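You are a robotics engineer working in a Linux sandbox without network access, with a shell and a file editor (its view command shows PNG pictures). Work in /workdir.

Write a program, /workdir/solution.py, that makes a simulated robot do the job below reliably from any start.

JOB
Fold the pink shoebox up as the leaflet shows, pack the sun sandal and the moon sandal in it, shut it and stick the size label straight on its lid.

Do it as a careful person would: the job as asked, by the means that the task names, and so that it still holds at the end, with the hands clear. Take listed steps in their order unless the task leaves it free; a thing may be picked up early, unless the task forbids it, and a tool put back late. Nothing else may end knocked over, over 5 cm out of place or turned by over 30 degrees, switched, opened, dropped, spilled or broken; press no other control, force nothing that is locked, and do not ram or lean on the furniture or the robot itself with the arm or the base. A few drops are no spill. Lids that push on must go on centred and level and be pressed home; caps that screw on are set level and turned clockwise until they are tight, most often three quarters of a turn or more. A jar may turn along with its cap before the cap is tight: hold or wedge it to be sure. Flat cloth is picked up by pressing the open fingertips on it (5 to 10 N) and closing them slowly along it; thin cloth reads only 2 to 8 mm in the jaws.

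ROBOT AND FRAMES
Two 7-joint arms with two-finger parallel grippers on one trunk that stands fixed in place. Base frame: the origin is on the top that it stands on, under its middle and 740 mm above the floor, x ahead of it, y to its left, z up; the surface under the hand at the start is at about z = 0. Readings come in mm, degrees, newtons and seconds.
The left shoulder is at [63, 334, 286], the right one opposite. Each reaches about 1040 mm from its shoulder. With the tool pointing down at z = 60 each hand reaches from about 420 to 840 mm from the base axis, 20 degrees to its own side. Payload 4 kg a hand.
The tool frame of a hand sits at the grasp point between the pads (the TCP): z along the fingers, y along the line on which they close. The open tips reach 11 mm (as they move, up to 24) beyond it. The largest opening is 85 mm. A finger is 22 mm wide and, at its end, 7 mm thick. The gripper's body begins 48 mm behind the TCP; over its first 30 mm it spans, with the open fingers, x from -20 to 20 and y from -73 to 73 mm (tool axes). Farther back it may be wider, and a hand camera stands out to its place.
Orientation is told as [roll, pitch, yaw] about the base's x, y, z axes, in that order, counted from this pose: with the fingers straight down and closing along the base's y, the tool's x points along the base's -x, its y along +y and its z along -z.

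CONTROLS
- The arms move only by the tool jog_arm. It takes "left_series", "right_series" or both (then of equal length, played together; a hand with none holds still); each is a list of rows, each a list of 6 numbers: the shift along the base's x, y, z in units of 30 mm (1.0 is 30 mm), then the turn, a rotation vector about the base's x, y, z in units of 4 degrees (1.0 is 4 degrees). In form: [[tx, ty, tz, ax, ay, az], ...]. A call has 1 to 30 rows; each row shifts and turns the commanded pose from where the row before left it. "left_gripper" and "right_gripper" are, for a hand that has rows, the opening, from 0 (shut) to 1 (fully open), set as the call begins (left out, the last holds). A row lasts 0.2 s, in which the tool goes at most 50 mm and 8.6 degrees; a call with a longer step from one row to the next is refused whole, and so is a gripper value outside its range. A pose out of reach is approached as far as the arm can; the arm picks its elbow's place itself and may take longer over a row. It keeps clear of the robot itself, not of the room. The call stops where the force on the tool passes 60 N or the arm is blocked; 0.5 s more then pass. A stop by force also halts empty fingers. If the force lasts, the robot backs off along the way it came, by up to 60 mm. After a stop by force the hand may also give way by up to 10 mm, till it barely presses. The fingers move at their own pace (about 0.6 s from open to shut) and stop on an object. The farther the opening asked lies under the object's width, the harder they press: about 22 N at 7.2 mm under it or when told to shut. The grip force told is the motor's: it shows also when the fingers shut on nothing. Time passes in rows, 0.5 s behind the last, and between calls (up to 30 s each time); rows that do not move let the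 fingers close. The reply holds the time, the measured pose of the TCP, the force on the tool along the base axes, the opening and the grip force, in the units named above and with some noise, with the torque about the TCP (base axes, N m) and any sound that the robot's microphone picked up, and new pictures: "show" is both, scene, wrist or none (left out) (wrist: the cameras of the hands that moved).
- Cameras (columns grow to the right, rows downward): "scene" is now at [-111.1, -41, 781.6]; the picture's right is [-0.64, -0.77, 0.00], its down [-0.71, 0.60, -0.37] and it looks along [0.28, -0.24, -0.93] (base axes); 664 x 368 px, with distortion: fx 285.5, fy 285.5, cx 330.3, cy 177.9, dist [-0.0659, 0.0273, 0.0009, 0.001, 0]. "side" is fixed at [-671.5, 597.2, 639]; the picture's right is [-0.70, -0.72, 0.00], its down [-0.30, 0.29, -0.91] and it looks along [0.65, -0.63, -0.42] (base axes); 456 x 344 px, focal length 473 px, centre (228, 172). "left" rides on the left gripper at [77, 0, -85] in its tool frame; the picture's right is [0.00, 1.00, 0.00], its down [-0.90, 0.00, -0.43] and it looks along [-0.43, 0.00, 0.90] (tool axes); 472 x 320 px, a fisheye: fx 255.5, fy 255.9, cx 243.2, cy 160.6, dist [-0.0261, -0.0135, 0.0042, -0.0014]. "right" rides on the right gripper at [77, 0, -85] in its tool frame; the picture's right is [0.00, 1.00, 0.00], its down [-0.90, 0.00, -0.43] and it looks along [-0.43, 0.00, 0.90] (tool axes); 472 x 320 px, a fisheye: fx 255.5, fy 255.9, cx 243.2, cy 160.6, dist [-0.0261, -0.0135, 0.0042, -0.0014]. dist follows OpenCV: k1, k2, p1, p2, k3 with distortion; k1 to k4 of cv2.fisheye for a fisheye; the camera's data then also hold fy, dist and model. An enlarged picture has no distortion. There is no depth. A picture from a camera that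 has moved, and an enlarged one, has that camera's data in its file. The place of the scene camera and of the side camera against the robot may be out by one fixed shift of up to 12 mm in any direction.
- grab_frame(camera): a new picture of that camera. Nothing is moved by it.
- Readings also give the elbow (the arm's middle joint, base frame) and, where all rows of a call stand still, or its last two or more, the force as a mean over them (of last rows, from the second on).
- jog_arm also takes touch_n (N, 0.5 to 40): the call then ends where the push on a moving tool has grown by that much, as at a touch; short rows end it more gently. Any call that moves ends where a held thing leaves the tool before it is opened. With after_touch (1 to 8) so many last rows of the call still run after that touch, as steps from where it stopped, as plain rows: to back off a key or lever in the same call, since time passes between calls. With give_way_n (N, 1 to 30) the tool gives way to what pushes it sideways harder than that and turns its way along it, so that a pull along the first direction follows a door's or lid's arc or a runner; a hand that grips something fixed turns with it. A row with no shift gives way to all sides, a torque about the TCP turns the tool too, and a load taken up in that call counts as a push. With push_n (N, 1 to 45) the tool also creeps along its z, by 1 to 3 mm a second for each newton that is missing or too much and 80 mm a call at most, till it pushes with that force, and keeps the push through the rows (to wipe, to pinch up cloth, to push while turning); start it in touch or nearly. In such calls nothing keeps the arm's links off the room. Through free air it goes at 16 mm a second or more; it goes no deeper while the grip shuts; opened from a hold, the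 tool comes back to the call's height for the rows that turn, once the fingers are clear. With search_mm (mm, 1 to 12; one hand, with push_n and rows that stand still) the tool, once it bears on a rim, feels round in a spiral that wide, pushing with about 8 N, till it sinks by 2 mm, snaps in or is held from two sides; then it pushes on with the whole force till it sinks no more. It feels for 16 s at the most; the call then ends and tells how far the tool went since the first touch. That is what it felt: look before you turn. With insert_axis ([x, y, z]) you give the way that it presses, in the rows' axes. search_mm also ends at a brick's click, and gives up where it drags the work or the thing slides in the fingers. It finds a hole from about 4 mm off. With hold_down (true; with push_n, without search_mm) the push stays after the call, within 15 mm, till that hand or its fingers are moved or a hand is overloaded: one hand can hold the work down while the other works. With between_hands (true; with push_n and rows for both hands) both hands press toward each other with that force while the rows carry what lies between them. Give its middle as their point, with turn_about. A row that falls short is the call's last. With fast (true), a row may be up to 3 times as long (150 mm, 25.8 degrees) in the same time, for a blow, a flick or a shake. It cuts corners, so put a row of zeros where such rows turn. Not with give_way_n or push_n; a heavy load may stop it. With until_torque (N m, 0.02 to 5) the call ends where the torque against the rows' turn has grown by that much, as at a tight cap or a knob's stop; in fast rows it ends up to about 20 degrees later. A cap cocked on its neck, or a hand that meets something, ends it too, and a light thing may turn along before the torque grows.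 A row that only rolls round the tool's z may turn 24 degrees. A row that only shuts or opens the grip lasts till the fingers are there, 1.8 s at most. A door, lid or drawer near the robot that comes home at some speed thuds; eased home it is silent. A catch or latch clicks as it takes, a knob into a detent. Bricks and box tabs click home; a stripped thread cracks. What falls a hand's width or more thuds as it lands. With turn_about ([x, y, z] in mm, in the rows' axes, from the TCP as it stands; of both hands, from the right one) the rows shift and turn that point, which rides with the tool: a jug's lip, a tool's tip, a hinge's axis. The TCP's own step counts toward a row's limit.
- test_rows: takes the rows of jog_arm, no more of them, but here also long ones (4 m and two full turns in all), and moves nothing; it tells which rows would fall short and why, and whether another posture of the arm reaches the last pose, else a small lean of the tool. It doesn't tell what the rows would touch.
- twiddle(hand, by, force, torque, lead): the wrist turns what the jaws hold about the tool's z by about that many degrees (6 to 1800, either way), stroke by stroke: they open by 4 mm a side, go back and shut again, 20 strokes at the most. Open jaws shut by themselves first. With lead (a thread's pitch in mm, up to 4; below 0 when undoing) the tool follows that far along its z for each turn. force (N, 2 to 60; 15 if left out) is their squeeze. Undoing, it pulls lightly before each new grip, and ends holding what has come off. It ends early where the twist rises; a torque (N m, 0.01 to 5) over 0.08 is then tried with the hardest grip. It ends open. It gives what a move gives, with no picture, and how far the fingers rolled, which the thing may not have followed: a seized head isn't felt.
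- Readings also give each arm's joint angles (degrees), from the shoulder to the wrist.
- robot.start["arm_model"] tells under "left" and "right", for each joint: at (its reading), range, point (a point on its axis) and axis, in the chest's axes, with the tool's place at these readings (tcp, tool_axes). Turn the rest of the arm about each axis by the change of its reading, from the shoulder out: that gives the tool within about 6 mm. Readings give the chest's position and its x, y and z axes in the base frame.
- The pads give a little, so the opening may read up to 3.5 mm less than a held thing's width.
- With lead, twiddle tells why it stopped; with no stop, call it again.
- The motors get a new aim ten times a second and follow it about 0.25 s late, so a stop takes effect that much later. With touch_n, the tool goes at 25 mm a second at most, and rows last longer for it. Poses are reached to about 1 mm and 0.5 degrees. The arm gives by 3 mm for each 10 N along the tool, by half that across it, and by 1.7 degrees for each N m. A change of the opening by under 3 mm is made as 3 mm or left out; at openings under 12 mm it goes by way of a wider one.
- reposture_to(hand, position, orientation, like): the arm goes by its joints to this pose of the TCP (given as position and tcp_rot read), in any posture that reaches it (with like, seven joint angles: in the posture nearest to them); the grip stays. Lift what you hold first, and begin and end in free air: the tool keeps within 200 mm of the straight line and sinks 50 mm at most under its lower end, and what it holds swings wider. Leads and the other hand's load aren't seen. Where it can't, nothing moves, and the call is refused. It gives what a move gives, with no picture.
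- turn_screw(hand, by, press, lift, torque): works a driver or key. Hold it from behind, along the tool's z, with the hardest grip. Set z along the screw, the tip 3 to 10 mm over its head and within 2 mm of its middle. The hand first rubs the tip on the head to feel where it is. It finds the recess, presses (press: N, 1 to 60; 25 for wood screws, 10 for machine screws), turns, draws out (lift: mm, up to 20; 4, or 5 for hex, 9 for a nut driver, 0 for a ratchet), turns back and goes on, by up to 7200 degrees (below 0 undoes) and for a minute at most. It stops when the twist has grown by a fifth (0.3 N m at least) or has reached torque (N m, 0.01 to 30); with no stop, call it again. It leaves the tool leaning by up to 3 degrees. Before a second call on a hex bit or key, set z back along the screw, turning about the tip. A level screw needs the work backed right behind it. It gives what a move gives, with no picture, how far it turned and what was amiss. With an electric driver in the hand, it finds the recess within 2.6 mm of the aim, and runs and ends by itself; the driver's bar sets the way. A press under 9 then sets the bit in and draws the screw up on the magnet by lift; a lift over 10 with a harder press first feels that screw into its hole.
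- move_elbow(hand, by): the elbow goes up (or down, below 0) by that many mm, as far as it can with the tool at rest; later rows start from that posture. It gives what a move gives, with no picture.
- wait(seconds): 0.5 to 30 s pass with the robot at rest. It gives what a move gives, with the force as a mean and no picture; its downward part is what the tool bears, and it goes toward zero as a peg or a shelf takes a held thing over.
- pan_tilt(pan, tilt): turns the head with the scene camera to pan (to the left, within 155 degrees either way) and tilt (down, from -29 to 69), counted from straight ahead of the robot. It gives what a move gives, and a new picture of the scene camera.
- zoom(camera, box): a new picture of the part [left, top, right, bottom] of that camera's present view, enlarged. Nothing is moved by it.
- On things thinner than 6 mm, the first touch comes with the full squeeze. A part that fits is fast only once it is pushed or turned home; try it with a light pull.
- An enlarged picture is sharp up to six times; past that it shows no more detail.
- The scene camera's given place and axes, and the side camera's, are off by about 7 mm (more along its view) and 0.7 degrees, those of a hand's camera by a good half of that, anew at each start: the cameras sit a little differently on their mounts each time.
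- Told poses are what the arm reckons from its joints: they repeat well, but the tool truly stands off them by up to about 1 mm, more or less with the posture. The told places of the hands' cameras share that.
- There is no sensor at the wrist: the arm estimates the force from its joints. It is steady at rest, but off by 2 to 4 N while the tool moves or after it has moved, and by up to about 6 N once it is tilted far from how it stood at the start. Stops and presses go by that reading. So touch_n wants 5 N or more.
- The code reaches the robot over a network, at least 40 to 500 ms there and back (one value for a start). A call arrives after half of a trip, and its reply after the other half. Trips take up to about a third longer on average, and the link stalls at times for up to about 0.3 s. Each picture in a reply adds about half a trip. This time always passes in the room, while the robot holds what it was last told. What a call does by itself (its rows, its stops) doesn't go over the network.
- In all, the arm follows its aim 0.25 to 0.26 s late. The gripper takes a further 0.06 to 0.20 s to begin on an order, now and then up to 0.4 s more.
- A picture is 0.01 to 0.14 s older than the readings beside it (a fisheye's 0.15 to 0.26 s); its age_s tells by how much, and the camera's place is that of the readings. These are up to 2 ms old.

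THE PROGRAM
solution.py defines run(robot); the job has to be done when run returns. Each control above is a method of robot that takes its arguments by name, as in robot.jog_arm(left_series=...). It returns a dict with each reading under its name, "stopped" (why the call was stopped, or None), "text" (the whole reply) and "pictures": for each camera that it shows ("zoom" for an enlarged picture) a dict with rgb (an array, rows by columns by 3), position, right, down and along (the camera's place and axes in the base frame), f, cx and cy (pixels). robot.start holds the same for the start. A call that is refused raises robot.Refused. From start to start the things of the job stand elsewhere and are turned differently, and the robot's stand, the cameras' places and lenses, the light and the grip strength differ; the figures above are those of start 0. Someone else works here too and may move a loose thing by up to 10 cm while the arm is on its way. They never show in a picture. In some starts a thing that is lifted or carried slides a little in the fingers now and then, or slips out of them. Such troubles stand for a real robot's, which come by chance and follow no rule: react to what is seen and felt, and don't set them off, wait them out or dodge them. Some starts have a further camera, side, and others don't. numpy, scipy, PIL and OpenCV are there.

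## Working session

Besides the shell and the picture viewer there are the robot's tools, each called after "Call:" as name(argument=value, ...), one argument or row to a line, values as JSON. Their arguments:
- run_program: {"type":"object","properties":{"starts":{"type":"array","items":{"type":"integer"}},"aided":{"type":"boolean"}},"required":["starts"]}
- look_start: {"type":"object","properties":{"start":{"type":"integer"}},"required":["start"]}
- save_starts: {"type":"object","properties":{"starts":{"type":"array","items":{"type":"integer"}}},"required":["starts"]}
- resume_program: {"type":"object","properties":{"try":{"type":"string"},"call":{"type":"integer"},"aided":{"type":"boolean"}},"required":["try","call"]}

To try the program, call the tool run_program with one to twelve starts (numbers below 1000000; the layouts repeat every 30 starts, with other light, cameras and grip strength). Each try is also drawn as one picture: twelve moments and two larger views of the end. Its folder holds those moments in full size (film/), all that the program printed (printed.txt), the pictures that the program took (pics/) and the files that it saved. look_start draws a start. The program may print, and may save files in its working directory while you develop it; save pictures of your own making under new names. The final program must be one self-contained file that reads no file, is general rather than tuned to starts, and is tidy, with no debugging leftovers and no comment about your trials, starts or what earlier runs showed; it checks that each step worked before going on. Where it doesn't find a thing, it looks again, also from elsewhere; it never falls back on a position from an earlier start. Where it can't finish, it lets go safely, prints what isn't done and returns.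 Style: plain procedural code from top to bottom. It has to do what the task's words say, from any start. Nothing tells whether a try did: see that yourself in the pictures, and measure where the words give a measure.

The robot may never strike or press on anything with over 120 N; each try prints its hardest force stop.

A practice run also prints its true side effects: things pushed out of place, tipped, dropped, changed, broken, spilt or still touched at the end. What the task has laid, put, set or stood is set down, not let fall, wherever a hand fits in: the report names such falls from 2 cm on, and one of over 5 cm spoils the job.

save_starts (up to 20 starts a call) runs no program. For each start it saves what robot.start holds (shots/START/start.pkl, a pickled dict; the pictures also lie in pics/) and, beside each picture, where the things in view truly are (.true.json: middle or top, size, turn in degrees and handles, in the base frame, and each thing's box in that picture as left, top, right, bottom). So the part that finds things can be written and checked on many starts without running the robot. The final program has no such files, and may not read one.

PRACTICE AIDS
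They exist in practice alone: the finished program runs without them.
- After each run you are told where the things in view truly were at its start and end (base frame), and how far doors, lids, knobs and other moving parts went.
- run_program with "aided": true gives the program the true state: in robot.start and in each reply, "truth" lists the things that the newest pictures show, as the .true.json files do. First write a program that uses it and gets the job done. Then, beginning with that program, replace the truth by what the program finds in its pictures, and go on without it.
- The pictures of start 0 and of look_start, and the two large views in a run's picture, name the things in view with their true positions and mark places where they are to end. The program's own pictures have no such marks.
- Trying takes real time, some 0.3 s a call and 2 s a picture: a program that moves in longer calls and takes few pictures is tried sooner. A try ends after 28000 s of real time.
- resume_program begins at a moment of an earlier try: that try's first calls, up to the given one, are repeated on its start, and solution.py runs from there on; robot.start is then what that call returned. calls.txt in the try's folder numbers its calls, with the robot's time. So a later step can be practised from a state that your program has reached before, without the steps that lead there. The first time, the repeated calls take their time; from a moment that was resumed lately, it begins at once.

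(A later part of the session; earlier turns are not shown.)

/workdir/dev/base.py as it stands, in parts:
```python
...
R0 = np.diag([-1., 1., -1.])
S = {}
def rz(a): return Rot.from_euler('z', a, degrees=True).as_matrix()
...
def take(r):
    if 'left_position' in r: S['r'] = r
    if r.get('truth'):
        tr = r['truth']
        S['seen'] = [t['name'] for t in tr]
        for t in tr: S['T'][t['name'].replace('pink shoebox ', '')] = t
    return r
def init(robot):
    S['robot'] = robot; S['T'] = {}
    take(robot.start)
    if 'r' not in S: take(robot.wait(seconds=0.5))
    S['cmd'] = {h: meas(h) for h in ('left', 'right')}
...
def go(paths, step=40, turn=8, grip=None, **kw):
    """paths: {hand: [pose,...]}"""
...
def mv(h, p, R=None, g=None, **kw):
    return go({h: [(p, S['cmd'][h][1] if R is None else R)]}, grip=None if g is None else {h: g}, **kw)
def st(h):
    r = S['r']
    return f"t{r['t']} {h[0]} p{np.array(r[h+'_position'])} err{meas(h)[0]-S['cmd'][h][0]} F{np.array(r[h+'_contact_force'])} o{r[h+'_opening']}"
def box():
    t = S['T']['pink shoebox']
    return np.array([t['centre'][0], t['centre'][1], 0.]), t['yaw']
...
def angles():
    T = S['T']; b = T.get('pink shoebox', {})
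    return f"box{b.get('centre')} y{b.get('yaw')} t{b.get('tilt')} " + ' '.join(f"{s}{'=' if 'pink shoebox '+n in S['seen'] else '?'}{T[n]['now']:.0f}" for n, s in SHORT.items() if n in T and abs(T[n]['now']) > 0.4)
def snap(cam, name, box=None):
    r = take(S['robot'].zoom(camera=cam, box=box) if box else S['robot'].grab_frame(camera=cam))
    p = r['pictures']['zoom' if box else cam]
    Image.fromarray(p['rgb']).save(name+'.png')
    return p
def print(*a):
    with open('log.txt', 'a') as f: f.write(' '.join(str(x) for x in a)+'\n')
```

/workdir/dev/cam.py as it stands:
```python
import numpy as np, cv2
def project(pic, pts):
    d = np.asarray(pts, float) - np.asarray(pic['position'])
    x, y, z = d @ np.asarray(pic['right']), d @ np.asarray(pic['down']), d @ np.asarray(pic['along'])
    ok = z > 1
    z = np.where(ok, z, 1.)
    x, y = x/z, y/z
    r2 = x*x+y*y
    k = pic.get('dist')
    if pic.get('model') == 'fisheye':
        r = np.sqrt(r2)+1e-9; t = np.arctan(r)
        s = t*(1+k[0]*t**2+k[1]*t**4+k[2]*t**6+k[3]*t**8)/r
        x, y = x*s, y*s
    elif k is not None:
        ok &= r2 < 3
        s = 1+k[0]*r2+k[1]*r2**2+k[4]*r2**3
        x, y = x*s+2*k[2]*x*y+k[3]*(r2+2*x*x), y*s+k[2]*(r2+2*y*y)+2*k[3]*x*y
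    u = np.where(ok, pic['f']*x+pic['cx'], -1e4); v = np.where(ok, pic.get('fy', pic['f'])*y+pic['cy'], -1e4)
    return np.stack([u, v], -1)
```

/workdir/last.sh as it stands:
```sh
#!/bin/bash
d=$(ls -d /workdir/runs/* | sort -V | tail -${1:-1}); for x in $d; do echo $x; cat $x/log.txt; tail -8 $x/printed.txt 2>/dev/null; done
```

View /workdir/pics/a.png

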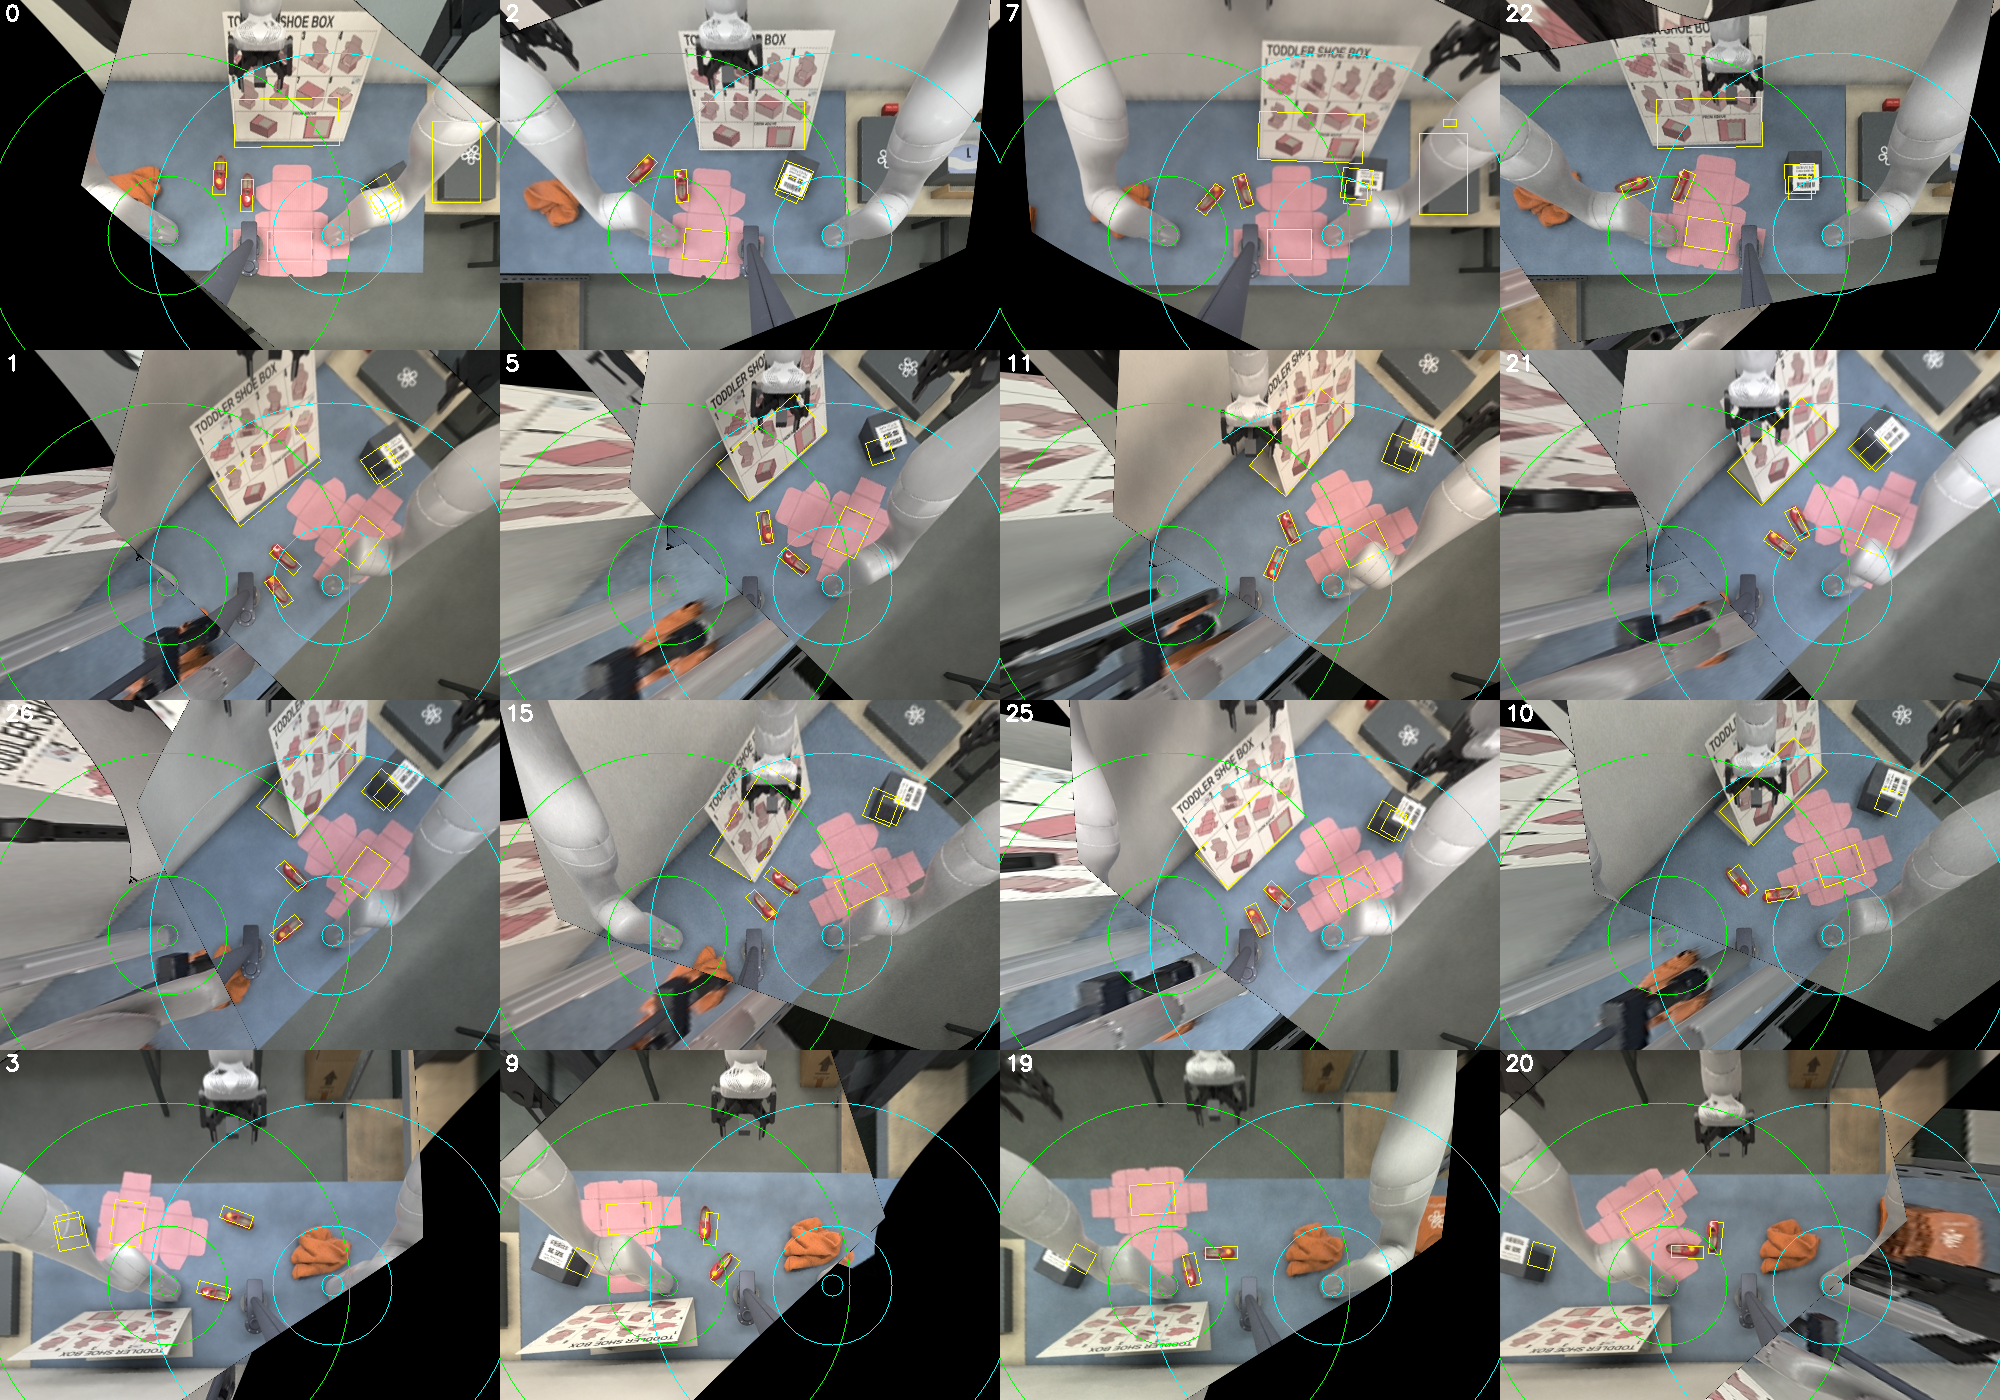

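```bash
cd /workdir; cat >> dev/base.py <<'E'
def tipz(g): return np.sqrt(57.5**2-(g/2-5.7)**2)-33.0
def frame(z, y):
    z = np.array(z, float); z /= np.linalg.norm(z)
    y = np.array(y, float); y -= z*(y@z); y /= np.linalg.norm(y)
    return np.c_[np.cross(y, z), y, z]
def at(p, R, g=0, off=(0, 0, 0)):
    """pose with the fingertip point (tool offset off from the tips' middle) at p"""
    return np.array(p, float)-R @ (np.array(off, float)+[0, 0, tipz(g)]), R
def repo(h, pose, like=None):
    e = Rot.from_matrix(pose[1] @ R0.T).as_euler('xyz', degrees=True)
    kw = {} if like is None else {'like': like}
    r = take(S['robot'].reposture_to(hand=h, position=list(map(float, pose[0])), orientation=list(map(float, e)), **kw))
    S['cmd'][h] = (np.array(pose[0], float), pose[1])
    return r
def look_at(p):
    d = np.array(p, float)-[-100, 0, 790]
    return take(S['robot'].pan_tilt(pan=float(np.degrees(np.arctan2(d[1], d[0]))), tilt=float(min(69, np.degrees(np.arctan2(-d[2], np.hypot(d[0], d[1])))))))
def zoom_at(cam, p, rad, name):
    pic = S['pic_'+cam]
    uv = project(pic, np.array(p, float)); k = rad*pic['f']/np.linalg.norm(np.array(p)-pic['position'])
    H, W = pic['rgb'].shape[:2]
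    return snap(cam, name, [int(max(0, uv[0]-k)), int(max(0, uv[1]-k)), int(min(W, uv[0]+k)), int(min(H, uv[1]+k))])
E
cat > dev/e1.py <<'E'
def run(robot):
    init(robot)
    S['pic_side'] = robot.start['pictures']['side']
    c, yaw = box(); B = rz(yaw)
    P = lambda u, v, z: c + B @ np.array([u, v, z], float)
    h = 'left'; o = 'right'
    mv(o, [400, -200, 300], g=0)
    mv(h, P(0, 30, 40), g=60)
    mv(h, P(0, 30, 18.5), step=5); print(st(h))
    mv(h, P(0, 30, 18.5)+[-60, -240, 0], step=15); print(st(h), angles())
    mv(h, S['cmd'][h][0]+[0, 0, 150])
    mv(h, [450, 300, 200], g=0)
    S['pic_scene'] = look_at([340, 150, 0])['pictures']['scene']; print(angles())
    c, yaw = box(); B = rz(yaw)
    Rh = frame(B @ [0.55, -0.3, -1], B @ [1, 0, 0])
    ph = at(P(-60, 30, 2), Rh)
    go({o: [(ph[0]+[0, 0, 100], Rh), (ph[0]+[0, 0, 10], Rh)]})
    go({o: [(ph[0]+[0, 0, -4], Rh)]}, step=4); print(st(o), angles())
    R = frame([0, 0, -1], B @ [0, 1, 0])
    print('cam side', R[:, 0])
    go({h: [at(P(40, -145, 60), R), at(P(40, -145, 6), R)]}); print(st(h), S['r'][h+'_joint angles'])
    for z in (2, 1, 0, -1, 0.3):
        go({h: [at(P(40, -145, z), R)]}); print(z, st(h))
    for v in (-130, -129, -128, -127, -126):
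        go({h: [at(P(40, v, 0.3), R, 0, (0, 7.5, 0))]}); print(v, st(h), st(o), angles())
    for a in (5, 10, 20, 30, 45):
        t = np.radians(a)
        go({h: [at(P(40, -60-66*np.cos(t), 0.3+66*np.sin(t)), R, 0, (0, 7.5, 0))]}, step=4); print(a, st(h), angles())
    zoom_at('scene', P(0, -60, 30), 120, 'a')
    go({h: [at(P(40, -140, 30), R, 0, (0, 7.5, 0))]}, step=8); print('off', st(h), angles())
E
cat dev/cam.py dev/base.py dev/e1.py > solution.py
```

```text
(no output)
```

Call:
run_program(
  starts=[19],
  aided=true,
)

```text
start 19: the program ran to its end; ended at 40 s after 27 calls; force stops 0; side effects: tb box is still touched; picture: runs/006_start19/film.png
truly, at the start (base frame, mm): pink shoebox middle [404.0, 389.0, 1.0], turned 93.0 degrees; sun sandal middle [189.0, 113.0, 14.0], turned -178.0 degrees; pink shoebox inside top [400.0, 388.0, 2.0], turned 93.0 degrees; moon sandal middle [121.0, 232.0, 14.0], turned 103.0 degrees; size label middle [164.0, 675.0, 75.0], turned 61.0 degrees; pink shoebox left inner wall middle [416.0, 194.0, 1.0], turned to 0.0 degrees (shut 90.0, open 0.0); pink shoebox left wall top middle [413.0, 230.0, 1.0], turned to 0.0 degrees (shut 90.0, open 0.0); pink shoebox left outer wall middle [411.0, 266.0, 1.0], turned to -0.0 degrees (shut 90.0, open 0.0); pink shoebox left front ear middle [503.0, 282.0, 1.0], turned to -0.0 degrees (shut 90.0, open 0.0); pink shoebox right outer wall middle [397.0, 511.0, 1.0], turned to -0.0 degrees (shut 90.0, open 0.0); pink shoebox right wall top middle [395.0, 547.0, 1.0], turned to 0.0 degrees (shut 90.0, open 0.0); pink shoebox left back ear middle [318.0, 271.0, 1.0], turned to 0.0 degrees (shut 90.0, open 0.0); pink shoebox right back ear middle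 [305.0, 496.0, 1.0], turned to 0.0 degrees (shut 90.0, open 0.0); pink shoebox right inner wall middle [392.0, 583.0, 1.0], turned to 0.0 degrees (shut 90.0, open 0.0); pink shoebox right front ear middle [490.0, 507.0, 1.0], turned to -0.0 degrees (shut 90.0, open 0.0); pink shoebox back wall middle [310.0, 383.0, 1.0], turned to -0.0 degrees (shut 90.0, open 0.0)
truly, at the end (base frame, mm): pink shoebox middle [397.0, 273.0, 1.0], turned 83.0 degrees; sun sandal middle [185.0, 94.0, 14.0], turned -170.0 degrees; pink shoebox inside top [393.0, 273.0, 2.0], turned 83.0 degrees; moon sandal middle [90.0, 211.0, 14.0], turned 71.0 degrees; size label middle [164.0, 675.0, 75.0], turned 61.0 degrees; pink shoebox left outer wall middle [381.0, 151.0, 1.0], turned to 0.0 degrees (shut 90.0, open 0.0); pink shoebox left back ear middle [291.0, 173.0, 1.0], turned to 0.0 degrees (shut 90.0, open 0.0); pink shoebox back wall middle [303.0, 285.0, 1.0], turned to 0.0 degrees (shut 90.0, open 0.0); pink shoebox left wall top middle [377.0, 115.0, 1.0], turned to -0.1 degrees (shut 90.0, open 0.0); pink shoebox left inner wall middle [372.0, 80.0, 1.0], turned to 0.1 degrees (shut 90.0, open 0.0); pink shoebox left front ear middle [474.0, 149.0, 1.0], turned to 0.0 degrees (shut 90.0, open 0.0); pink shoebox front wall middle [490.0, 261.0, 1.0], turned to -0.0 degrees (shut 90.0, open 0.0); pink shoebox left lid wing middle [197.0, 192.0, 2.0], turned to 1.1 degrees (shut 90.0, open 0.0); pink shoebox lid middle [211.0, 296.0, 1.0], turned to -0.0 degrees (shut 90.0, open 0.0); pink shoebox right front ear middle [503.0, 373.0, 1.0], turned to 0.0 degrees (shut 90.0, open 0.0); pink shoebox right back ear middle [319.0, 396.0, 1.0], turned to 0.0 degrees (shut 90.0, open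 0.0)
truly, parts that move: pink shoebox left inner wall turns from 90 (shut) to 0 (open) degrees: 0 at the start, 0 to 0.1 on the way, 0.1 at the end; pink shoebox left wall top turns from 90 (shut) to 0 (open) degrees: 0 at the start, -0.1 to 0 on the way, -0.1 at the end; pink shoebox left outer wall turns from 90 (shut) to 0 (open) degrees: -0 at the start, -0 to -0 on the way, 0 at the end; pink shoebox left front ear turns from 90 (shut) to 0 (open) degrees: -0 at the start, -0 to -0 on the way, 0 at the end; pink shoebox right outer wall turns from 90 (shut) to 0 (open) degrees: -0 at the start, -0 to -0 on the way, -0 at the end; pink shoebox right wall top turns from 90 (shut) to 0 (open) degrees: 0 at the start, 0 to 0 on the way, -0 at the end; pink shoebox left back ear turns from 90 (shut) to 0 (open) degrees: 0 at the start, 0 to 0 on the way, 0 at the end; pink shoebox right back ear turns from 90 (shut) to 0 (open) degrees: 0 at the start, 0 to 0 on the way, 0 at the end
```

```bash
cd /workdir; ./last.sh
```

```text
/workdir/runs/006_start19
t6.2 l p[373.8 387.9  20.5] err[-0.2  0.5  2. ] F[ 1.1 -0.4  6.1] o60.7
t10.3 l p[314.4 149.2  20.6] err[0.4 1.8 2.1] F[2.1 3.6 7.3] o60.7 box[396.0, 272.0, 1.0] y83.0 t0 lw=1
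box[396.0, 272.0, 1.0] y83.0 t0 lw?1
t20.8 r p[352.  205.8  25.9] err[0.6 0.1 7.4] F[-1.8 -3.6 13.1] o0.0 box[397.0, 272.0, 1.0] y83.0 t0 lw=1
cam side [-0.1 -1.  -0. ]
t23.7 l p[508.9 297.  130. ] err[-35.9   3.   99.8] F[-0.3  0.3 -0.7] o0.0 [48.9, 69.6, 98.6, 102.7, -68.4, 93.5, -175.1]
2 t24.6 l p[508.8 297.1 125.7] err[-36.    3.1  99.5] F[-0.4  1.4  0. ] o0.0
1 t25.4 l p[508.5 297.  124.4] err[-36.3   3.   99.2] F[0.  1.2 0.2] o0.0
0 t26.2 l p[508.7 296.9 123.5] err[-36.1   2.9  99.3] F[-0.4  1.6  0.4] o0.0
-1 t27.0 l p[508.6 296.9 122.5] err[-36.2   2.9  99.3] F[-0.2  1.9  0. ] o0.0
0.3 t27.9 l p[508.4 296.9 123.6] err[-36.4   2.9  99.1] F[-0.4  1.9 -0.6] o0.0
-130 t28.7 l p[501.4 297.4 123.6] err[-35.9   2.5  99.1] F[ 0.7  1.3 -1.3] o0.0 t28.7 r p[352.1 206.   25.9] err[0.7 0.3 7.4] F[-1.6 -3.  12.7] o0.0 box[397.0, 272.0, 1.0] y83.0 t0 lw=1
-129 t29.5 l p[500.3 297.4 124. ] err[-36.1   2.3  99.5] F[ 0.6  1.  -1.2] o0.0 t29.5 r p[352.1 206.1  25.9] err[0.7 0.4 7.4] F[-1.7 -3.  12.8] o0.0 box[397.0, 272.0, 1.0] y83.0 t0 lw=1
-128 t30.4 l p[499.1 298.  124.1] err[-36.3   2.8  99.6] F[ 0.3  0.6 -1. ] o0.0 t30.4 r p[352.1 206.1  25.9] err[0.7 0.4 7.4] F[-1.5 -3.  12.7] o0.0 box[397.0, 272.0, 1.0] y83.0 t0 lw=1
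-127 t31.2 l p[498.2 297.5 123.9] err[-36.2   2.2  99.4] F[ 0.7  0.7 -1.1] o0.0 t31.2 r p[352.1 206.1  25.9] err[0.7 0.4 7.4] F[-1.6 -2.9 12.7] o0.0 box[397.0, 273.0, 1.0] y83.0 t0 lw=1
-126 t32.0 l p[496.9 298.3 124.2] err[-36.5   2.9  99.7] F[ 0.7  0.7 -0.9] o0.0 t32.0 r p[352.1 206.1  25.9] err[0.7 0.4 7.4] F[-1.6 -2.9 12.7] o0.0 box[397.0, 273.0, 1.0] y83.0 t0 lw=1
5 t33.1 l p[497.  298.4 130.1] err[-36.1   2.9  99.8] F[ 0.4  0.6 -1.6] o0.0 box[397.0, 273.0, 1.0] y83.0 t0 lw=1
10 t34.1 l p[496.1 297.9 135.8] err[-36.3   2.3  99.8] F[ 0.   0.3 -2.3] o0.0 box[397.0, 273.0, 1.0] y83.0 t0 lw=1
20 t35.3 l p[492.9 298.1 146.6] err[-36.5   2.2  99.5] F[ 0.   0.3 -2.8] o0.0 box[397.0, 273.0, 1.0] y83.0 t0 lw=1
30 t36.5 l p[488.3 298.8 157.4] err[-36.3   2.3  99.9] F[ 0.2  1.4 -3. ] o0.0 box[397.0, 273.0, 1.0] y83.0 t0 lw=1
45 t38.2 l p[477.6 300.7 170.7] err[-36.6   2.9  99.5] F[ 0.4 -0.5 -2.5] o0.0 box[397.0, 273.0, 1.0] y83.0 t0 lw=1
off t40.1 l p[510.9 297.  153.5] err[-36.4   3.3  99.3] F[0.3 0.1 0. ] o0.0 box[397.0, 273.0, 1.0] y83.0 t0 lw=1
```

```bash
cd /workdir; cat runs/006_start19/calls.txt | head -12; cat > dev/e1.py <<'E'
def run(robot):
    init(robot)
    h = 'left'; o = 'right'
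    S['pic_scene'] = look_at([340, 250, 0])['pictures']['scene']; print(angles())
    c, yaw = box(); B = rz(yaw)
    P = lambda u, v, z: c + B @ np.array([u, v, z], float)
    R = frame([0, 0, -1], B @ [0, -1, 0])
    go({h: [at(P(40, -145, 60), R), at(P(40, -145, 6), R)]}); print(st(h), S['r'][h+'_joint angles'])
    for z in (2, 1, 0, -1, 0.3):
        go({h: [at(P(40, -145, z), R)]}); print(z, st(h))
    off = (0, -7.5, 0)
    for v in (-130, -128, -127, -126):
        go({h: [at(P(40, v, 0.3), R, 0, off)]}); print(v, st(h), angles())
    snap('left', 'w0')
    for a in (5, 10, 20, 30, 45):
        t = np.radians(a)
        go({h: [at(P(40, -60-66*np.cos(t), 0.3+66*np.sin(t)), R, 0, off)]}, step=4); print(a, st(h), angles())
    snap('left', 'w1')
    go({h: [at(P(40, -140, 47), R, 0, off)]}, step=8); print('off', st(h), angles())
E
cat dev/cam.py dev/base.py dev/e1.py > solution.py
```

```text
1 2.4 s jog_arm
2 4.6 s jog_arm
3 6.2 s jog_arm
4 10.3 s jog_arm
5 11.8 s jog_arm
6 14.4 s jog_arm
7 15.7 s pan_tilt
8 19.4 s jog_arm
9 20.8 s jog_arm
10 23.7 s jog_arm
11 24.6 s jog_arm
12 25.4 s jog_arm
```

Call:
resume_program(
  try="006_start19",
  call=9,
  aided=true,
)

```text
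start 19: the program ran to its end; ended at 42 s after 19 calls; force stops 0; side effects: tb box is still touched; picture: runs/007_start19/film.png
truly, at the start (base frame, mm): pink shoebox middle [404.0, 389.0, 1.0], turned 93.0 degrees; sun sandal middle [189.0, 113.0, 14.0], turned -178.0 degrees; pink shoebox inside top [400.0, 388.0, 2.0], turned 93.0 degrees; moon sandal middle [121.0, 232.0, 14.0], turned 103.0 degrees; size label middle [164.0, 675.0, 75.0], turned 61.0 degrees; pink shoebox left inner wall middle [416.0, 194.0, 1.0], turned to 0.0 degrees (shut 90.0, open 0.0); pink shoebox left wall top middle [413.0, 230.0, 1.0], turned to 0.0 degrees (shut 90.0, open 0.0); pink shoebox left outer wall middle [411.0, 266.0, 1.0], turned to -0.0 degrees (shut 90.0, open 0.0); pink shoebox left front ear middle [503.0, 282.0, 1.0], turned to -0.0 degrees (shut 90.0, open 0.0); pink shoebox right outer wall middle [397.0, 511.0, 1.0], turned to -0.0 degrees (shut 90.0, open 0.0); pink shoebox right wall top middle [395.0, 547.0, 1.0], turned to 0.0 degrees (shut 90.0, open 0.0); pink shoebox left back ear middle [318.0, 271.0, 1.0], turned to 0.0 degrees (shut 90.0, open 0.0); pink shoebox right back ear middle [305.0, 496.0, 1.0], turned to 0.0 degrees (shut 90.0, open 0.0); pink shoebox right inner wall middle [392.0, 583.0, 1.0], turned to 0.0 degrees (shut 90.0, open 0.0); pink shoebox right front ear middle [490.0, 507.0, 1.0], turned to -0.0 degrees (shut 90.0, open 0.0); pink shoebox back wall middle [310.0, 383.0, 1.0], turned to -0.0 degrees (shut 90.0, open 0.0)
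truly, at the end (base frame, mm): pink shoebox middle [397.0, 273.0, 1.0], turned 83.0 degrees; sun sandal middle [185.0, 94.0, 14.0], turned -170.0 degrees; pink shoebox inside top [393.0, 273.0, 2.0], turned 83.0 degrees; moon sandal middle [90.0, 211.0, 14.0], turned 71.0 degrees; size label middle [164.0, 675.0, 75.0], turned 61.0 degrees; pink shoebox left outer wall middle [381.0, 151.0, 1.0], turned to 0.0 degrees (shut 90.0, open 0.0); pink shoebox left back ear middle [291.0, 173.0, 1.0], turned to 0.0 degrees (shut 90.0, open 0.0); pink shoebox back wall middle [303.0, 285.0, 1.0], turned to 0.0 degrees (shut 90.0, open 0.0); pink shoebox front wall middle [490.0, 261.0, 1.0], turned to -0.0 degrees (shut 90.0, open 0.0); pink shoebox left wall top middle [377.0, 115.0, 1.0], turned to -0.1 degrees (shut 90.0, open 0.0); pink shoebox right front ear middle [503.0, 373.0, 1.0], turned to 0.0 degrees (shut 90.0, open 0.0); pink shoebox left inner wall middle [372.0, 80.0, 1.0], turned to 0.1 degrees (shut 90.0, open 0.0); pink shoebox left front ear middle [474.0, 149.0, 1.0], turned to 0.0 degrees (shut 90.0, open 0.0); pink shoebox left lid wing middle [197.0, 192.0, 2.0], turned to 1.1 degrees (shut 90.0, open 0.0); pink shoebox lid middle [211.0, 296.0, 1.0], turned to -0.0 degrees (shut 90.0, open 0.0); pink shoebox right outer wall middle [412.0, 394.0, 1.0], turned to -0.0 degrees (shut 90.0, open 0.0)
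truly, parts that move: pink shoebox left inner wall turns from 90 (shut) to 0 (open) degrees: 0 at the start, 0 to 0.1 on the way, 0.1 at the end; pink shoebox left wall top turns from 90 (shut) to 0 (open) degrees: 0 at the start, -0.1 to 0 on the way, -0.1 at the end; pink shoebox left outer wall turns from 90 (shut) to 0 (open) degrees: -0 at the start, -0 to -0 on the way, 0 at the end; pink shoebox left front ear turns from 90 (shut) to 0 (open) degrees: -0 at the start, -0 to -0 on the way, 0 at the end; pink shoebox right outer wall turns from 90 (shut) to 0 (open) degrees: -0 at the start, -0 to -0 on the way, -0 at the end; pink shoebox right wall top turns from 90 (shut) to 0 (open) degrees: 0 at the start, 0 to 0 on the way, -0 at the end; pink shoebox left back ear turns from 90 (shut) to 0 (open) degrees: 0 at the start, 0 to 0 on the way, 0 at the end; pink shoebox right back ear turns from 90 (shut) to 0 (open) degrees: 0 at the start, 0 to 0 on the way, 0 at the end
```

```bash
cd /workdir; ./last.sh
```

```text
/workdir/runs/007_start19
box[397.0, 272.0, 1.0] y83.0 t0 lw=1
t26.6 l p[547.3 294.9  30.8] err[1.5 0.9 0.6] F[-0.7  0.3 -0.1] o0.0 [25.8, 48.2, 35.0, 98.6, -36.9, 45.1, -55.9]
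2 t27.4 l p[547.  295.2  26.6] err[1.2 1.2 0.4] F[-1.1  0.7  0.7] o0.0
1 t28.2 l p[546.9 295.1  25.6] err[1.1 1.1 0.4] F[-0.8  0.9  0.4] o0.0
0 t29.1 l p[546.6 295.4  24.5] err[0.8 1.4 0.3] F[-1.1  0.9  0.5] o0.0
-1 t29.9 l p[547.1 295.2  23.7] err[1.3 1.2 0.5] F[-0.8  1.1  0.3] o0.0
0.3 t30.7 l p[547.  295.3  24.6] err[1.2 1.3 0.1] F[-0.4  0.7 -0.5] o0.0
-130 t31.5 l p[539.9 296.2  24.7] err[1.6 1.3 0.2] F[-0.5  0.8 -0.2] o0.0 box[397.0, 273.0, 1.0] y83.0 t0 lw=1
-128 t32.4 l p[537.6 295.7  24.9] err[1.2 0.5 0.4] F[-0.2  0.3 -0.1] o0.0 box[397.0, 273.0, 1.0] y83.0 t0 lw=1
-127 t33.2 l p[536.4 296.1  25.2] err[1.  0.8 0.7] F[-0.1  0.2 -0.3] o0.0 box[397.0, 273.0, 1.0] y83.0 t0 lw=1
-126 t34.0 l p[536.4 296.1  25.2] err[2.  0.7 0.7] F[-0.1  0.1 -0.3] o0.0 box[397.0, 273.0, 1.0] y83.0 t0 lw=1
5 t35.3 l p[535.1 296.3  30.4] err[1.  0.8 0.1] F[-0.7  0.  -1.9] o0.0 box[397.0, 273.0, 1.0] y83.0 t0 lw=1
10 t36.4 l p[534.4 296.1  36.6] err[1.  0.5 0.6] F[-0.3  2.4 -2.8] o0.0 box[397.0, 273.0, 1.0] y83.0 t0 lw=1
20 t37.6 l p[531.8 296.4  47.2] err[1.4 0.5 0.1] F[ 0.6 -0.1 -2.5] o0.0 box[397.0, 273.0, 1.0] y83.0 t0 lw=1
30 t38.8 l p[527.  296.9  57.8] err[1.4 0.4 0.3] F[ 0.9 -1.  -2.1] o0.0 box[397.0, 273.0, 1.0] y83.0 t0 lw=1
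45 t40.5 l p[516.1 298.6  71.8] err[0.9 0.8 0.6] F[ 0.8 -0.4 -1.4] o0.0 box[397.0, 273.0, 1.0] y83.0 t0 lw=1
off t42.4 l p[548.8 295.3  71.2] err[ 0.5  1.6 -0. ] F[-0.9 -0.5  0.6] o0.0 box[397.0, 273.0, 1.0] y83.0 t0 lw=1
```

```bash
cd /workdir; cat > mont.py <<'E'
#!/usr/bin/env python3
import sys,glob,os
from PIL import Image, ImageDraw
# mont.py cols scale files...  (names relative to the latest run unless they exist)
cols=int(sys.argv[1]); sc=float(sys.argv[2])
last=sorted(glob.glob('/workdir/runs/*'),key=lambda s:int(os.path.basename(s).split('_')[0]))[-1]
fs=[]
for a in sys.argv[3:]:
    fs+= [a] if os.path.isfile(a) else sorted(glob.glob(f'{last}/{a}.png'))
ims=[Image.open(f).convert('RGB') for f in fs]
ims=[i.resize((int(i.width*sc),int(i.height*sc)),Image.LANCZOS) for i in ims]
w=max(i.width for i in ims);h=max(i.height for i in ims)
M=Image.new('RGB',(w*cols,h*((len(ims)+cols-1)//cols)))
for k,i in enumerate(ims):
    ImageDraw.Draw(i).text((3,3),fs[k].replace('/workdir/','').replace('runs/','')[:-4],fill=(255,255,0)); M.paste(i,(w*(k%cols),h*(k//cols)))
M.save('/workdir/pics/a.png'); print(M.size)
E
chmod +x mont.py; ./mont.py 2 1.4 w0 w1 'film/09*' 
```

```text
(1792, 1120)
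```

View /workdir/pics/a.png

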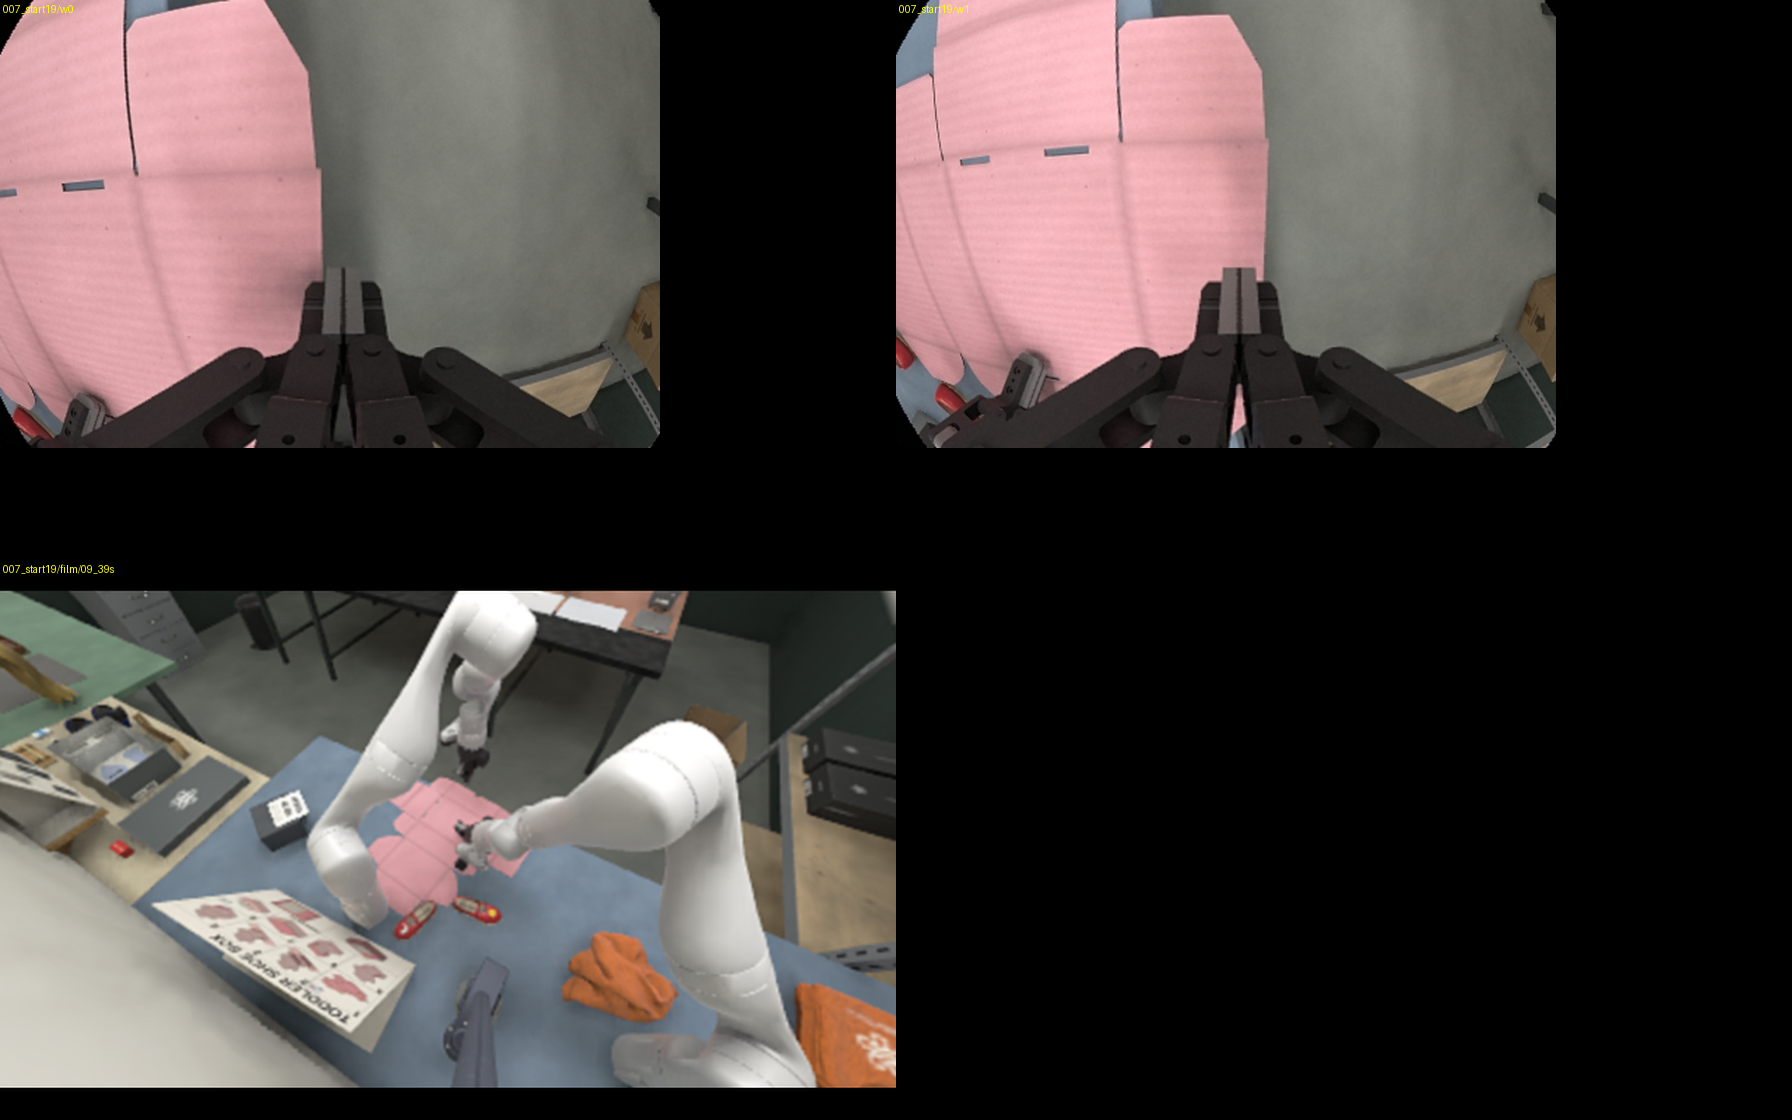

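```bash
cd /workdir; cat > dev/e1.py <<'E'
def run(robot):
    init(robot)
    h = 'left'; o = 'right'
    S['pic_scene'] = look_at([340, 250, 0])['pictures']['scene']; print(angles())
    c, yaw = box(); B = rz(yaw)
    P = lambda u, v, z: c + B @ np.array([u, v, z], float)
    R = frame([0, 0, -1], B @ [0, -1, 0])
    go({h: [at(P(40, -145, 60), R)]}, show='both')
    off = (0, -7, 0)
    go({h: [at(P(40, -135, 0), R, 0, off)]})
    for v in (-126, -125, -124):
        go({h: [at(P(40, v, 0), R, 0, off)]}); print(v, st(h), angles())
    for a in (5, 10, 20, 30, 45):
        t = np.radians(a)
        go({h: [at(P(40, -60-64*np.cos(t), 64*np.sin(t)), R, 0, off)]}, step=4); print(a, st(h), angles())
    go({h: [at(P(40, -145, 45), R, 0, off)]}, step=8); print('off', st(h), angles())
    take(robot.wait(seconds=5)); print(angles())
    R = frame(B @ [0, 0.7, -1], B @ [0, -1, 0])
    go({h: [at(P(40, -150, 10), R, 0, off), at(P(40, -150, -5), R, 0, off), at(P(40, -115, -5), R, 0, off)]})
    def arc(a): return at(P(40, -60-55*np.cos(np.radians(a)), 55*np.sin(np.radians(a))), R, 0, off)
    b = 0
    for a in (30, 60, 90, 110, 125):
        go({h: [arc(x) for x in np.linspace(b, a, 10)]}); print(a, st(h), angles())
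        b = max(0, a-70)
        go({h: [arc(x) for x in np.linspace(a, b, 10)]}); print('back', st(h), angles())
    take(robot.wait(seconds=10)); print(angles())
    take(robot.wait(seconds=30)); print(angles())
    snap('scene', 'a')
E
cat dev/cam.py dev/base.py dev/e1.py > solution.py
```

```text
(no output)
```

Call:
resume_program(
  try="006_start19",
  call=9,
  aided=true,
)

```text
start 19: the program ran to its end; ended at 113 s after 27 calls; force stops 0; side effects: tb box is still touched; picture: runs/008_start19/film.png
truly, at the start (base frame, mm): pink shoebox middle [404.0, 389.0, 1.0], turned 93.0 degrees; sun sandal middle [189.0, 113.0, 14.0], turned -178.0 degrees; pink shoebox inside top [400.0, 388.0, 2.0], turned 93.0 degrees; moon sandal middle [121.0, 232.0, 14.0], turned 103.0 degrees; size label middle [164.0, 675.0, 75.0], turned 61.0 degrees; pink shoebox left inner wall middle [416.0, 194.0, 1.0], turned to 0.0 degrees (shut 90.0, open 0.0); pink shoebox left wall top middle [413.0, 230.0, 1.0], turned to 0.0 degrees (shut 90.0, open 0.0); pink shoebox left outer wall middle [411.0, 266.0, 1.0], turned to -0.0 degrees (shut 90.0, open 0.0); pink shoebox left front ear middle [503.0, 282.0, 1.0], turned to -0.0 degrees (shut 90.0, open 0.0); pink shoebox right outer wall middle [397.0, 511.0, 1.0], turned to -0.0 degrees (shut 90.0, open 0.0); pink shoebox right wall top middle [395.0, 547.0, 1.0], turned to 0.0 degrees (shut 90.0, open 0.0); pink shoebox left back ear middle [318.0, 271.0, 1.0], turned to 0.0 degrees (shut 90.0, open 0.0); pink shoebox right back ear middle [305.0, 496.0, 1.0], turned to 0.0 degrees (shut 90.0, open 0.0); pink shoebox right inner wall middle [392.0, 583.0, 1.0], turned to 0.0 degrees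 (shut 90.0, open 0.0); pink shoebox right front ear middle [490.0, 507.0, 1.0], turned to -0.0 degrees (shut 90.0, open 0.0); pink shoebox back wall middle [310.0, 383.0, 1.0], turned to -0.0 degrees (shut 90.0, open 0.0)
truly, at the end (base frame, mm): pink shoebox middle [389.0, 276.0, 1.0], turned 85.0 degrees; sun sandal middle [185.0, 88.0, 14.0], turned -169.0 degrees; pink shoebox inside top [385.0, 277.0, 2.0], turned 85.0 degrees; moon sandal middle [84.0, 203.0, 14.0], turned 70.0 degrees; size label middle [164.0, 675.0, 75.0], turned 61.0 degrees; pink shoebox front wall middle [467.0, 270.0, 29.0], turned to 56.2 degrees (shut 90.0, open 0.0); pink shoebox left outer wall middle [379.0, 154.0, 1.0], turned to 0.0 degrees (shut 90.0, open 0.0); pink shoebox left back ear middle [288.0, 171.0, 1.0], turned to 0.1 degrees (shut 90.0, open 0.0); pink shoebox back wall middle [295.0, 284.0, 1.0], turned to 0.0 degrees (shut 90.0, open 0.0); pink shoebox left wall top middle [376.0, 118.0, 1.0], turned to -0.1 degrees (shut 90.0, open 0.0); pink shoebox right front ear middle [476.0, 382.0, 28.0], turned to 0.0 degrees (shut 90.0, open 0.0); pink shoebox left front ear middle [458.0, 158.0, 28.0], turned to 0.0 degrees (shut 90.0, open 0.0); pink shoebox left inner wall middle [373.0, 82.0, 1.0], turned to 0.1 degrees (shut 90.0, open 0.0); pink shoebox left lid wing middle [193.0, 186.0, 1.0], turned to 0.7 degrees (shut 90.0, open 0.0); pink shoebox right outer wall middle [399.0, 398.0, 1.0], turned to 0.0 degrees (shut 90.0, open 0.0); pink shoebox lid middle [202.0, 291.0, 1.0], turned to -0.0 degrees (shut 90.0, open 0.0)
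truly, parts that move: pink shoebox left inner wall turns from 90 (shut) to 0 (open) degrees: 0 at the start, 0 to 0.1 on the way, 0.1 at the end; pink shoebox left wall top turns from 90 (shut) to 0 (open) degrees: 0 at the start, -0.1 to 0 on the way, -0.1 at the end; pink shoebox left outer wall turns from 90 (shut) to 0 (open) degrees: -0 at the start, -0 to -0 on the way, 0 at the end; pink shoebox left front ear turns from 90 (shut) to 0 (open) degrees: -0 at the start, -0 to -0 on the way, 0 at the end; pink shoebox right outer wall turns from 90 (shut) to 0 (open) degrees: -0 at the start, -0 to 0.1 on the way, 0 at the end; pink shoebox right wall top turns from 90 (shut) to 0 (open) degrees: 0 at the start, 0 to 0 on the way, 0 at the end; pink shoebox left back ear turns from 90 (shut) to 0 (open) degrees: 0 at the start, 0 to 0.1 on the way, 0.1 at the end; pink shoebox right back ear turns from 90 (shut) to 0 (open) degrees: 0 at the start, 0 to 0 on the way, 0 at the end
```

```bash
cd /workdir; ./last.sh
```

```text
/workdir/runs/008_start19
box[397.0, 272.0, 1.0] y83.0 t0 lw=1
-126 t28.2 l p[535.5 296.2  24.8] err[1.6 0.7 0.6] F[ 0.5  1.3 -0.7] o0.0 box[397.0, 272.0, 1.0] y83.0 t0 lw=1
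-125 t29.0 l p[534.6 296.8  25. ] err[1.7 1.2 0.8] F[ 1.3  1.6 -0.6] o0.0 box[397.0, 272.0, 1.0] y83.0 t0 lw=1
-124 t29.8 l p[533.8 297.2  25.3] err[1.9 1.5 1.1] F[ 2.9  1.5 -0.6] o0.0 box[396.0, 273.0, 1.0] y83.0 t0 F=0 lw=1
5 t30.9 l p[533.5 297.8  29.7] err[ 1.8  2.  -0.1] F[ 2.4  1.7 -1.7] o0.0 box[396.0, 273.0, 1.0] y83.0 t0 F=4 lw=1
10 t31.9 l p[531.4 297.   35.4] err[0.5 1.1 0.1] F[-0.4  0.8 -0.6] o0.0 box[396.0, 273.0, 1.0] y83.0 t0 lw=1
20 t33.1 l p[528.9 297.3  46.3] err[0.8 1.1 0.2] F[ 0.2 -0.1 -1. ] o0.0 box[396.0, 273.0, 1.0] y83.0 t0 lw=1
30 t34.3 l p[524.1 297.7  56.9] err[0.7 0.9 0.7] F[-0.5 -1.1 -1.6] o0.0 box[396.0, 273.0, 1.0] y83.0 t0 lw=1
45 t36.0 l p[514.7 298.7  70.2] err[1.4 0.7 0.7] F[ 0.6  0.2 -1.4] o0.0 box[396.0, 273.0, 1.0] y83.0 t0 lw=1
off t37.6 l p[553.9 293.5  70. ] err[1.2 0.3 0.8] F[-0.5 -1.5 -1.2] o0.0 box[396.0, 273.0, 1.0] y83.0 t0 lw=1
box[396.0, 273.0, 1.0] y83.0 t0 lw=1
30 t48.0 l p[531.2 297.7  45. ] err[3.  1.5 1.7] F[ 5.7  2.1 -1. ] o0.0 box[389.0, 275.0, 1.0] y84.0 t0 F=23 lw=1
back t50.6 l p[537.3 295.8  17.7] err[1.8 0.5 1.9] F[2.5 2.  2.7] o0.0 box[389.0, 275.0, 1.0] y84.0 t0 lw=1
60 t53.2 l p[513.2 299.8  67.3] err[5.  1.2 3.8] F[9.2 0.7 3.3] o0.0 box[388.0, 276.0, 1.0] y85.0 t0 F=47 lw=1
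back t55.9 l p[536.7 296.   16.6] err[1.2 0.7 0.8] F[ 1.6 -0.3 -0.2] o0.0 box[388.0, 276.0, 1.0] y85.0 t0 F=5 lw=1
90 t58.5 l p[484.2 301.6  77.3] err[ 3.3 -0.4  6.5] F[ 5.2 -3.2  7.8] o0.0 box[388.0, 276.0, 1.0] y85.0 t0 F=76 lw=1
back t61.1 l p[533.2 296.4  35.3] err[1.  0.7 0.7] F[ 1.3  0.2 -2.5] o0.0 box[388.0, 276.0, 1.0] y85.0 t0 F=36 lw=1
110 t63.7 l p[463.7 304.8  68.6] err[1.5 0.5 1.1] F[ 3.2  0.2 -0.4] o0.0 box[388.0, 276.0, 1.0] y85.0 t0 F=97 lw=1
back t66.4 l p[523.4 298.   51.9] err[0.7 1.1 0.7] F[ 0.5  0.7 -0.5] o0.0 box[388.0, 276.0, 1.0] y85.0 t0 F=47 lw=1
125 t69.0 l p[450.8 307.   62.2] err[1.2 1.2 1.3] F[1.9 0.1 0.6] o0.0 box[388.0, 276.0, 1.0] y85.0 t0 F=113 lw=1
back t71.6 l p[512.7 299.3  61.4] err[0.5 1.1 0.5] F[ 0.6  0.4 -0.5] o0.0 box[388.0, 276.0, 1.0] y85.0 t0 F=56 lw=1
box[388.0, 276.0, 1.0] y85.0 t0 F=56 lw=1
box[389.0, 276.0, 1.0] y85.0 t0 F=56 lw=1
```

```bash
cd /workdir; tail -4 runs/008_start19/calls.txt; cat > dev/e1.py <<'E'
def run(robot):
    init(robot)
    h = 'left'; o = 'right'
    go({h: [S['cmd'][h]]}, show='both')
    c, yaw = box(); B = rz(yaw)
    P = lambda u, v, z: c + B @ np.array([u, v, z], float)
    off = (0, -7, 0)
    R = frame(B @ [0, 0.7, -1], B @ [0, -1, 0])
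    def arc(a): return at(P(40, -60-55*np.cos(np.radians(a)), 2+55*np.sin(np.radians(a))), R, 0, off if a < 140 else (0, 0, 0))
    b = 50
    for a, w in ((90, 30), (110, 0), (110, 5), (110, 30), (130, 0), (130, 10), (150, 0), (165, 0), (165, 10), (175, 0)):
        go({h: [arc(x) for x in np.linspace(b, a, 10)]}); print(a, w, st(h), angles())
        if w: take(robot.wait(seconds=w))
        b = max(45, a-110)
        go({h: [arc(x) for x in np.linspace(a, b, 10)]}); print('back', st(h), angles())
    take(robot.wait(seconds=30)); print(angles())
    snap('side', 'a', [0,0,10,10])
E
cat dev/cam.py dev/base.py dev/e1.py > solution.py
```

```text
33 71.6 s jog_arm
34 82.3 s wait
35 112.9 s wait
36 113.0 s grab_frame
```

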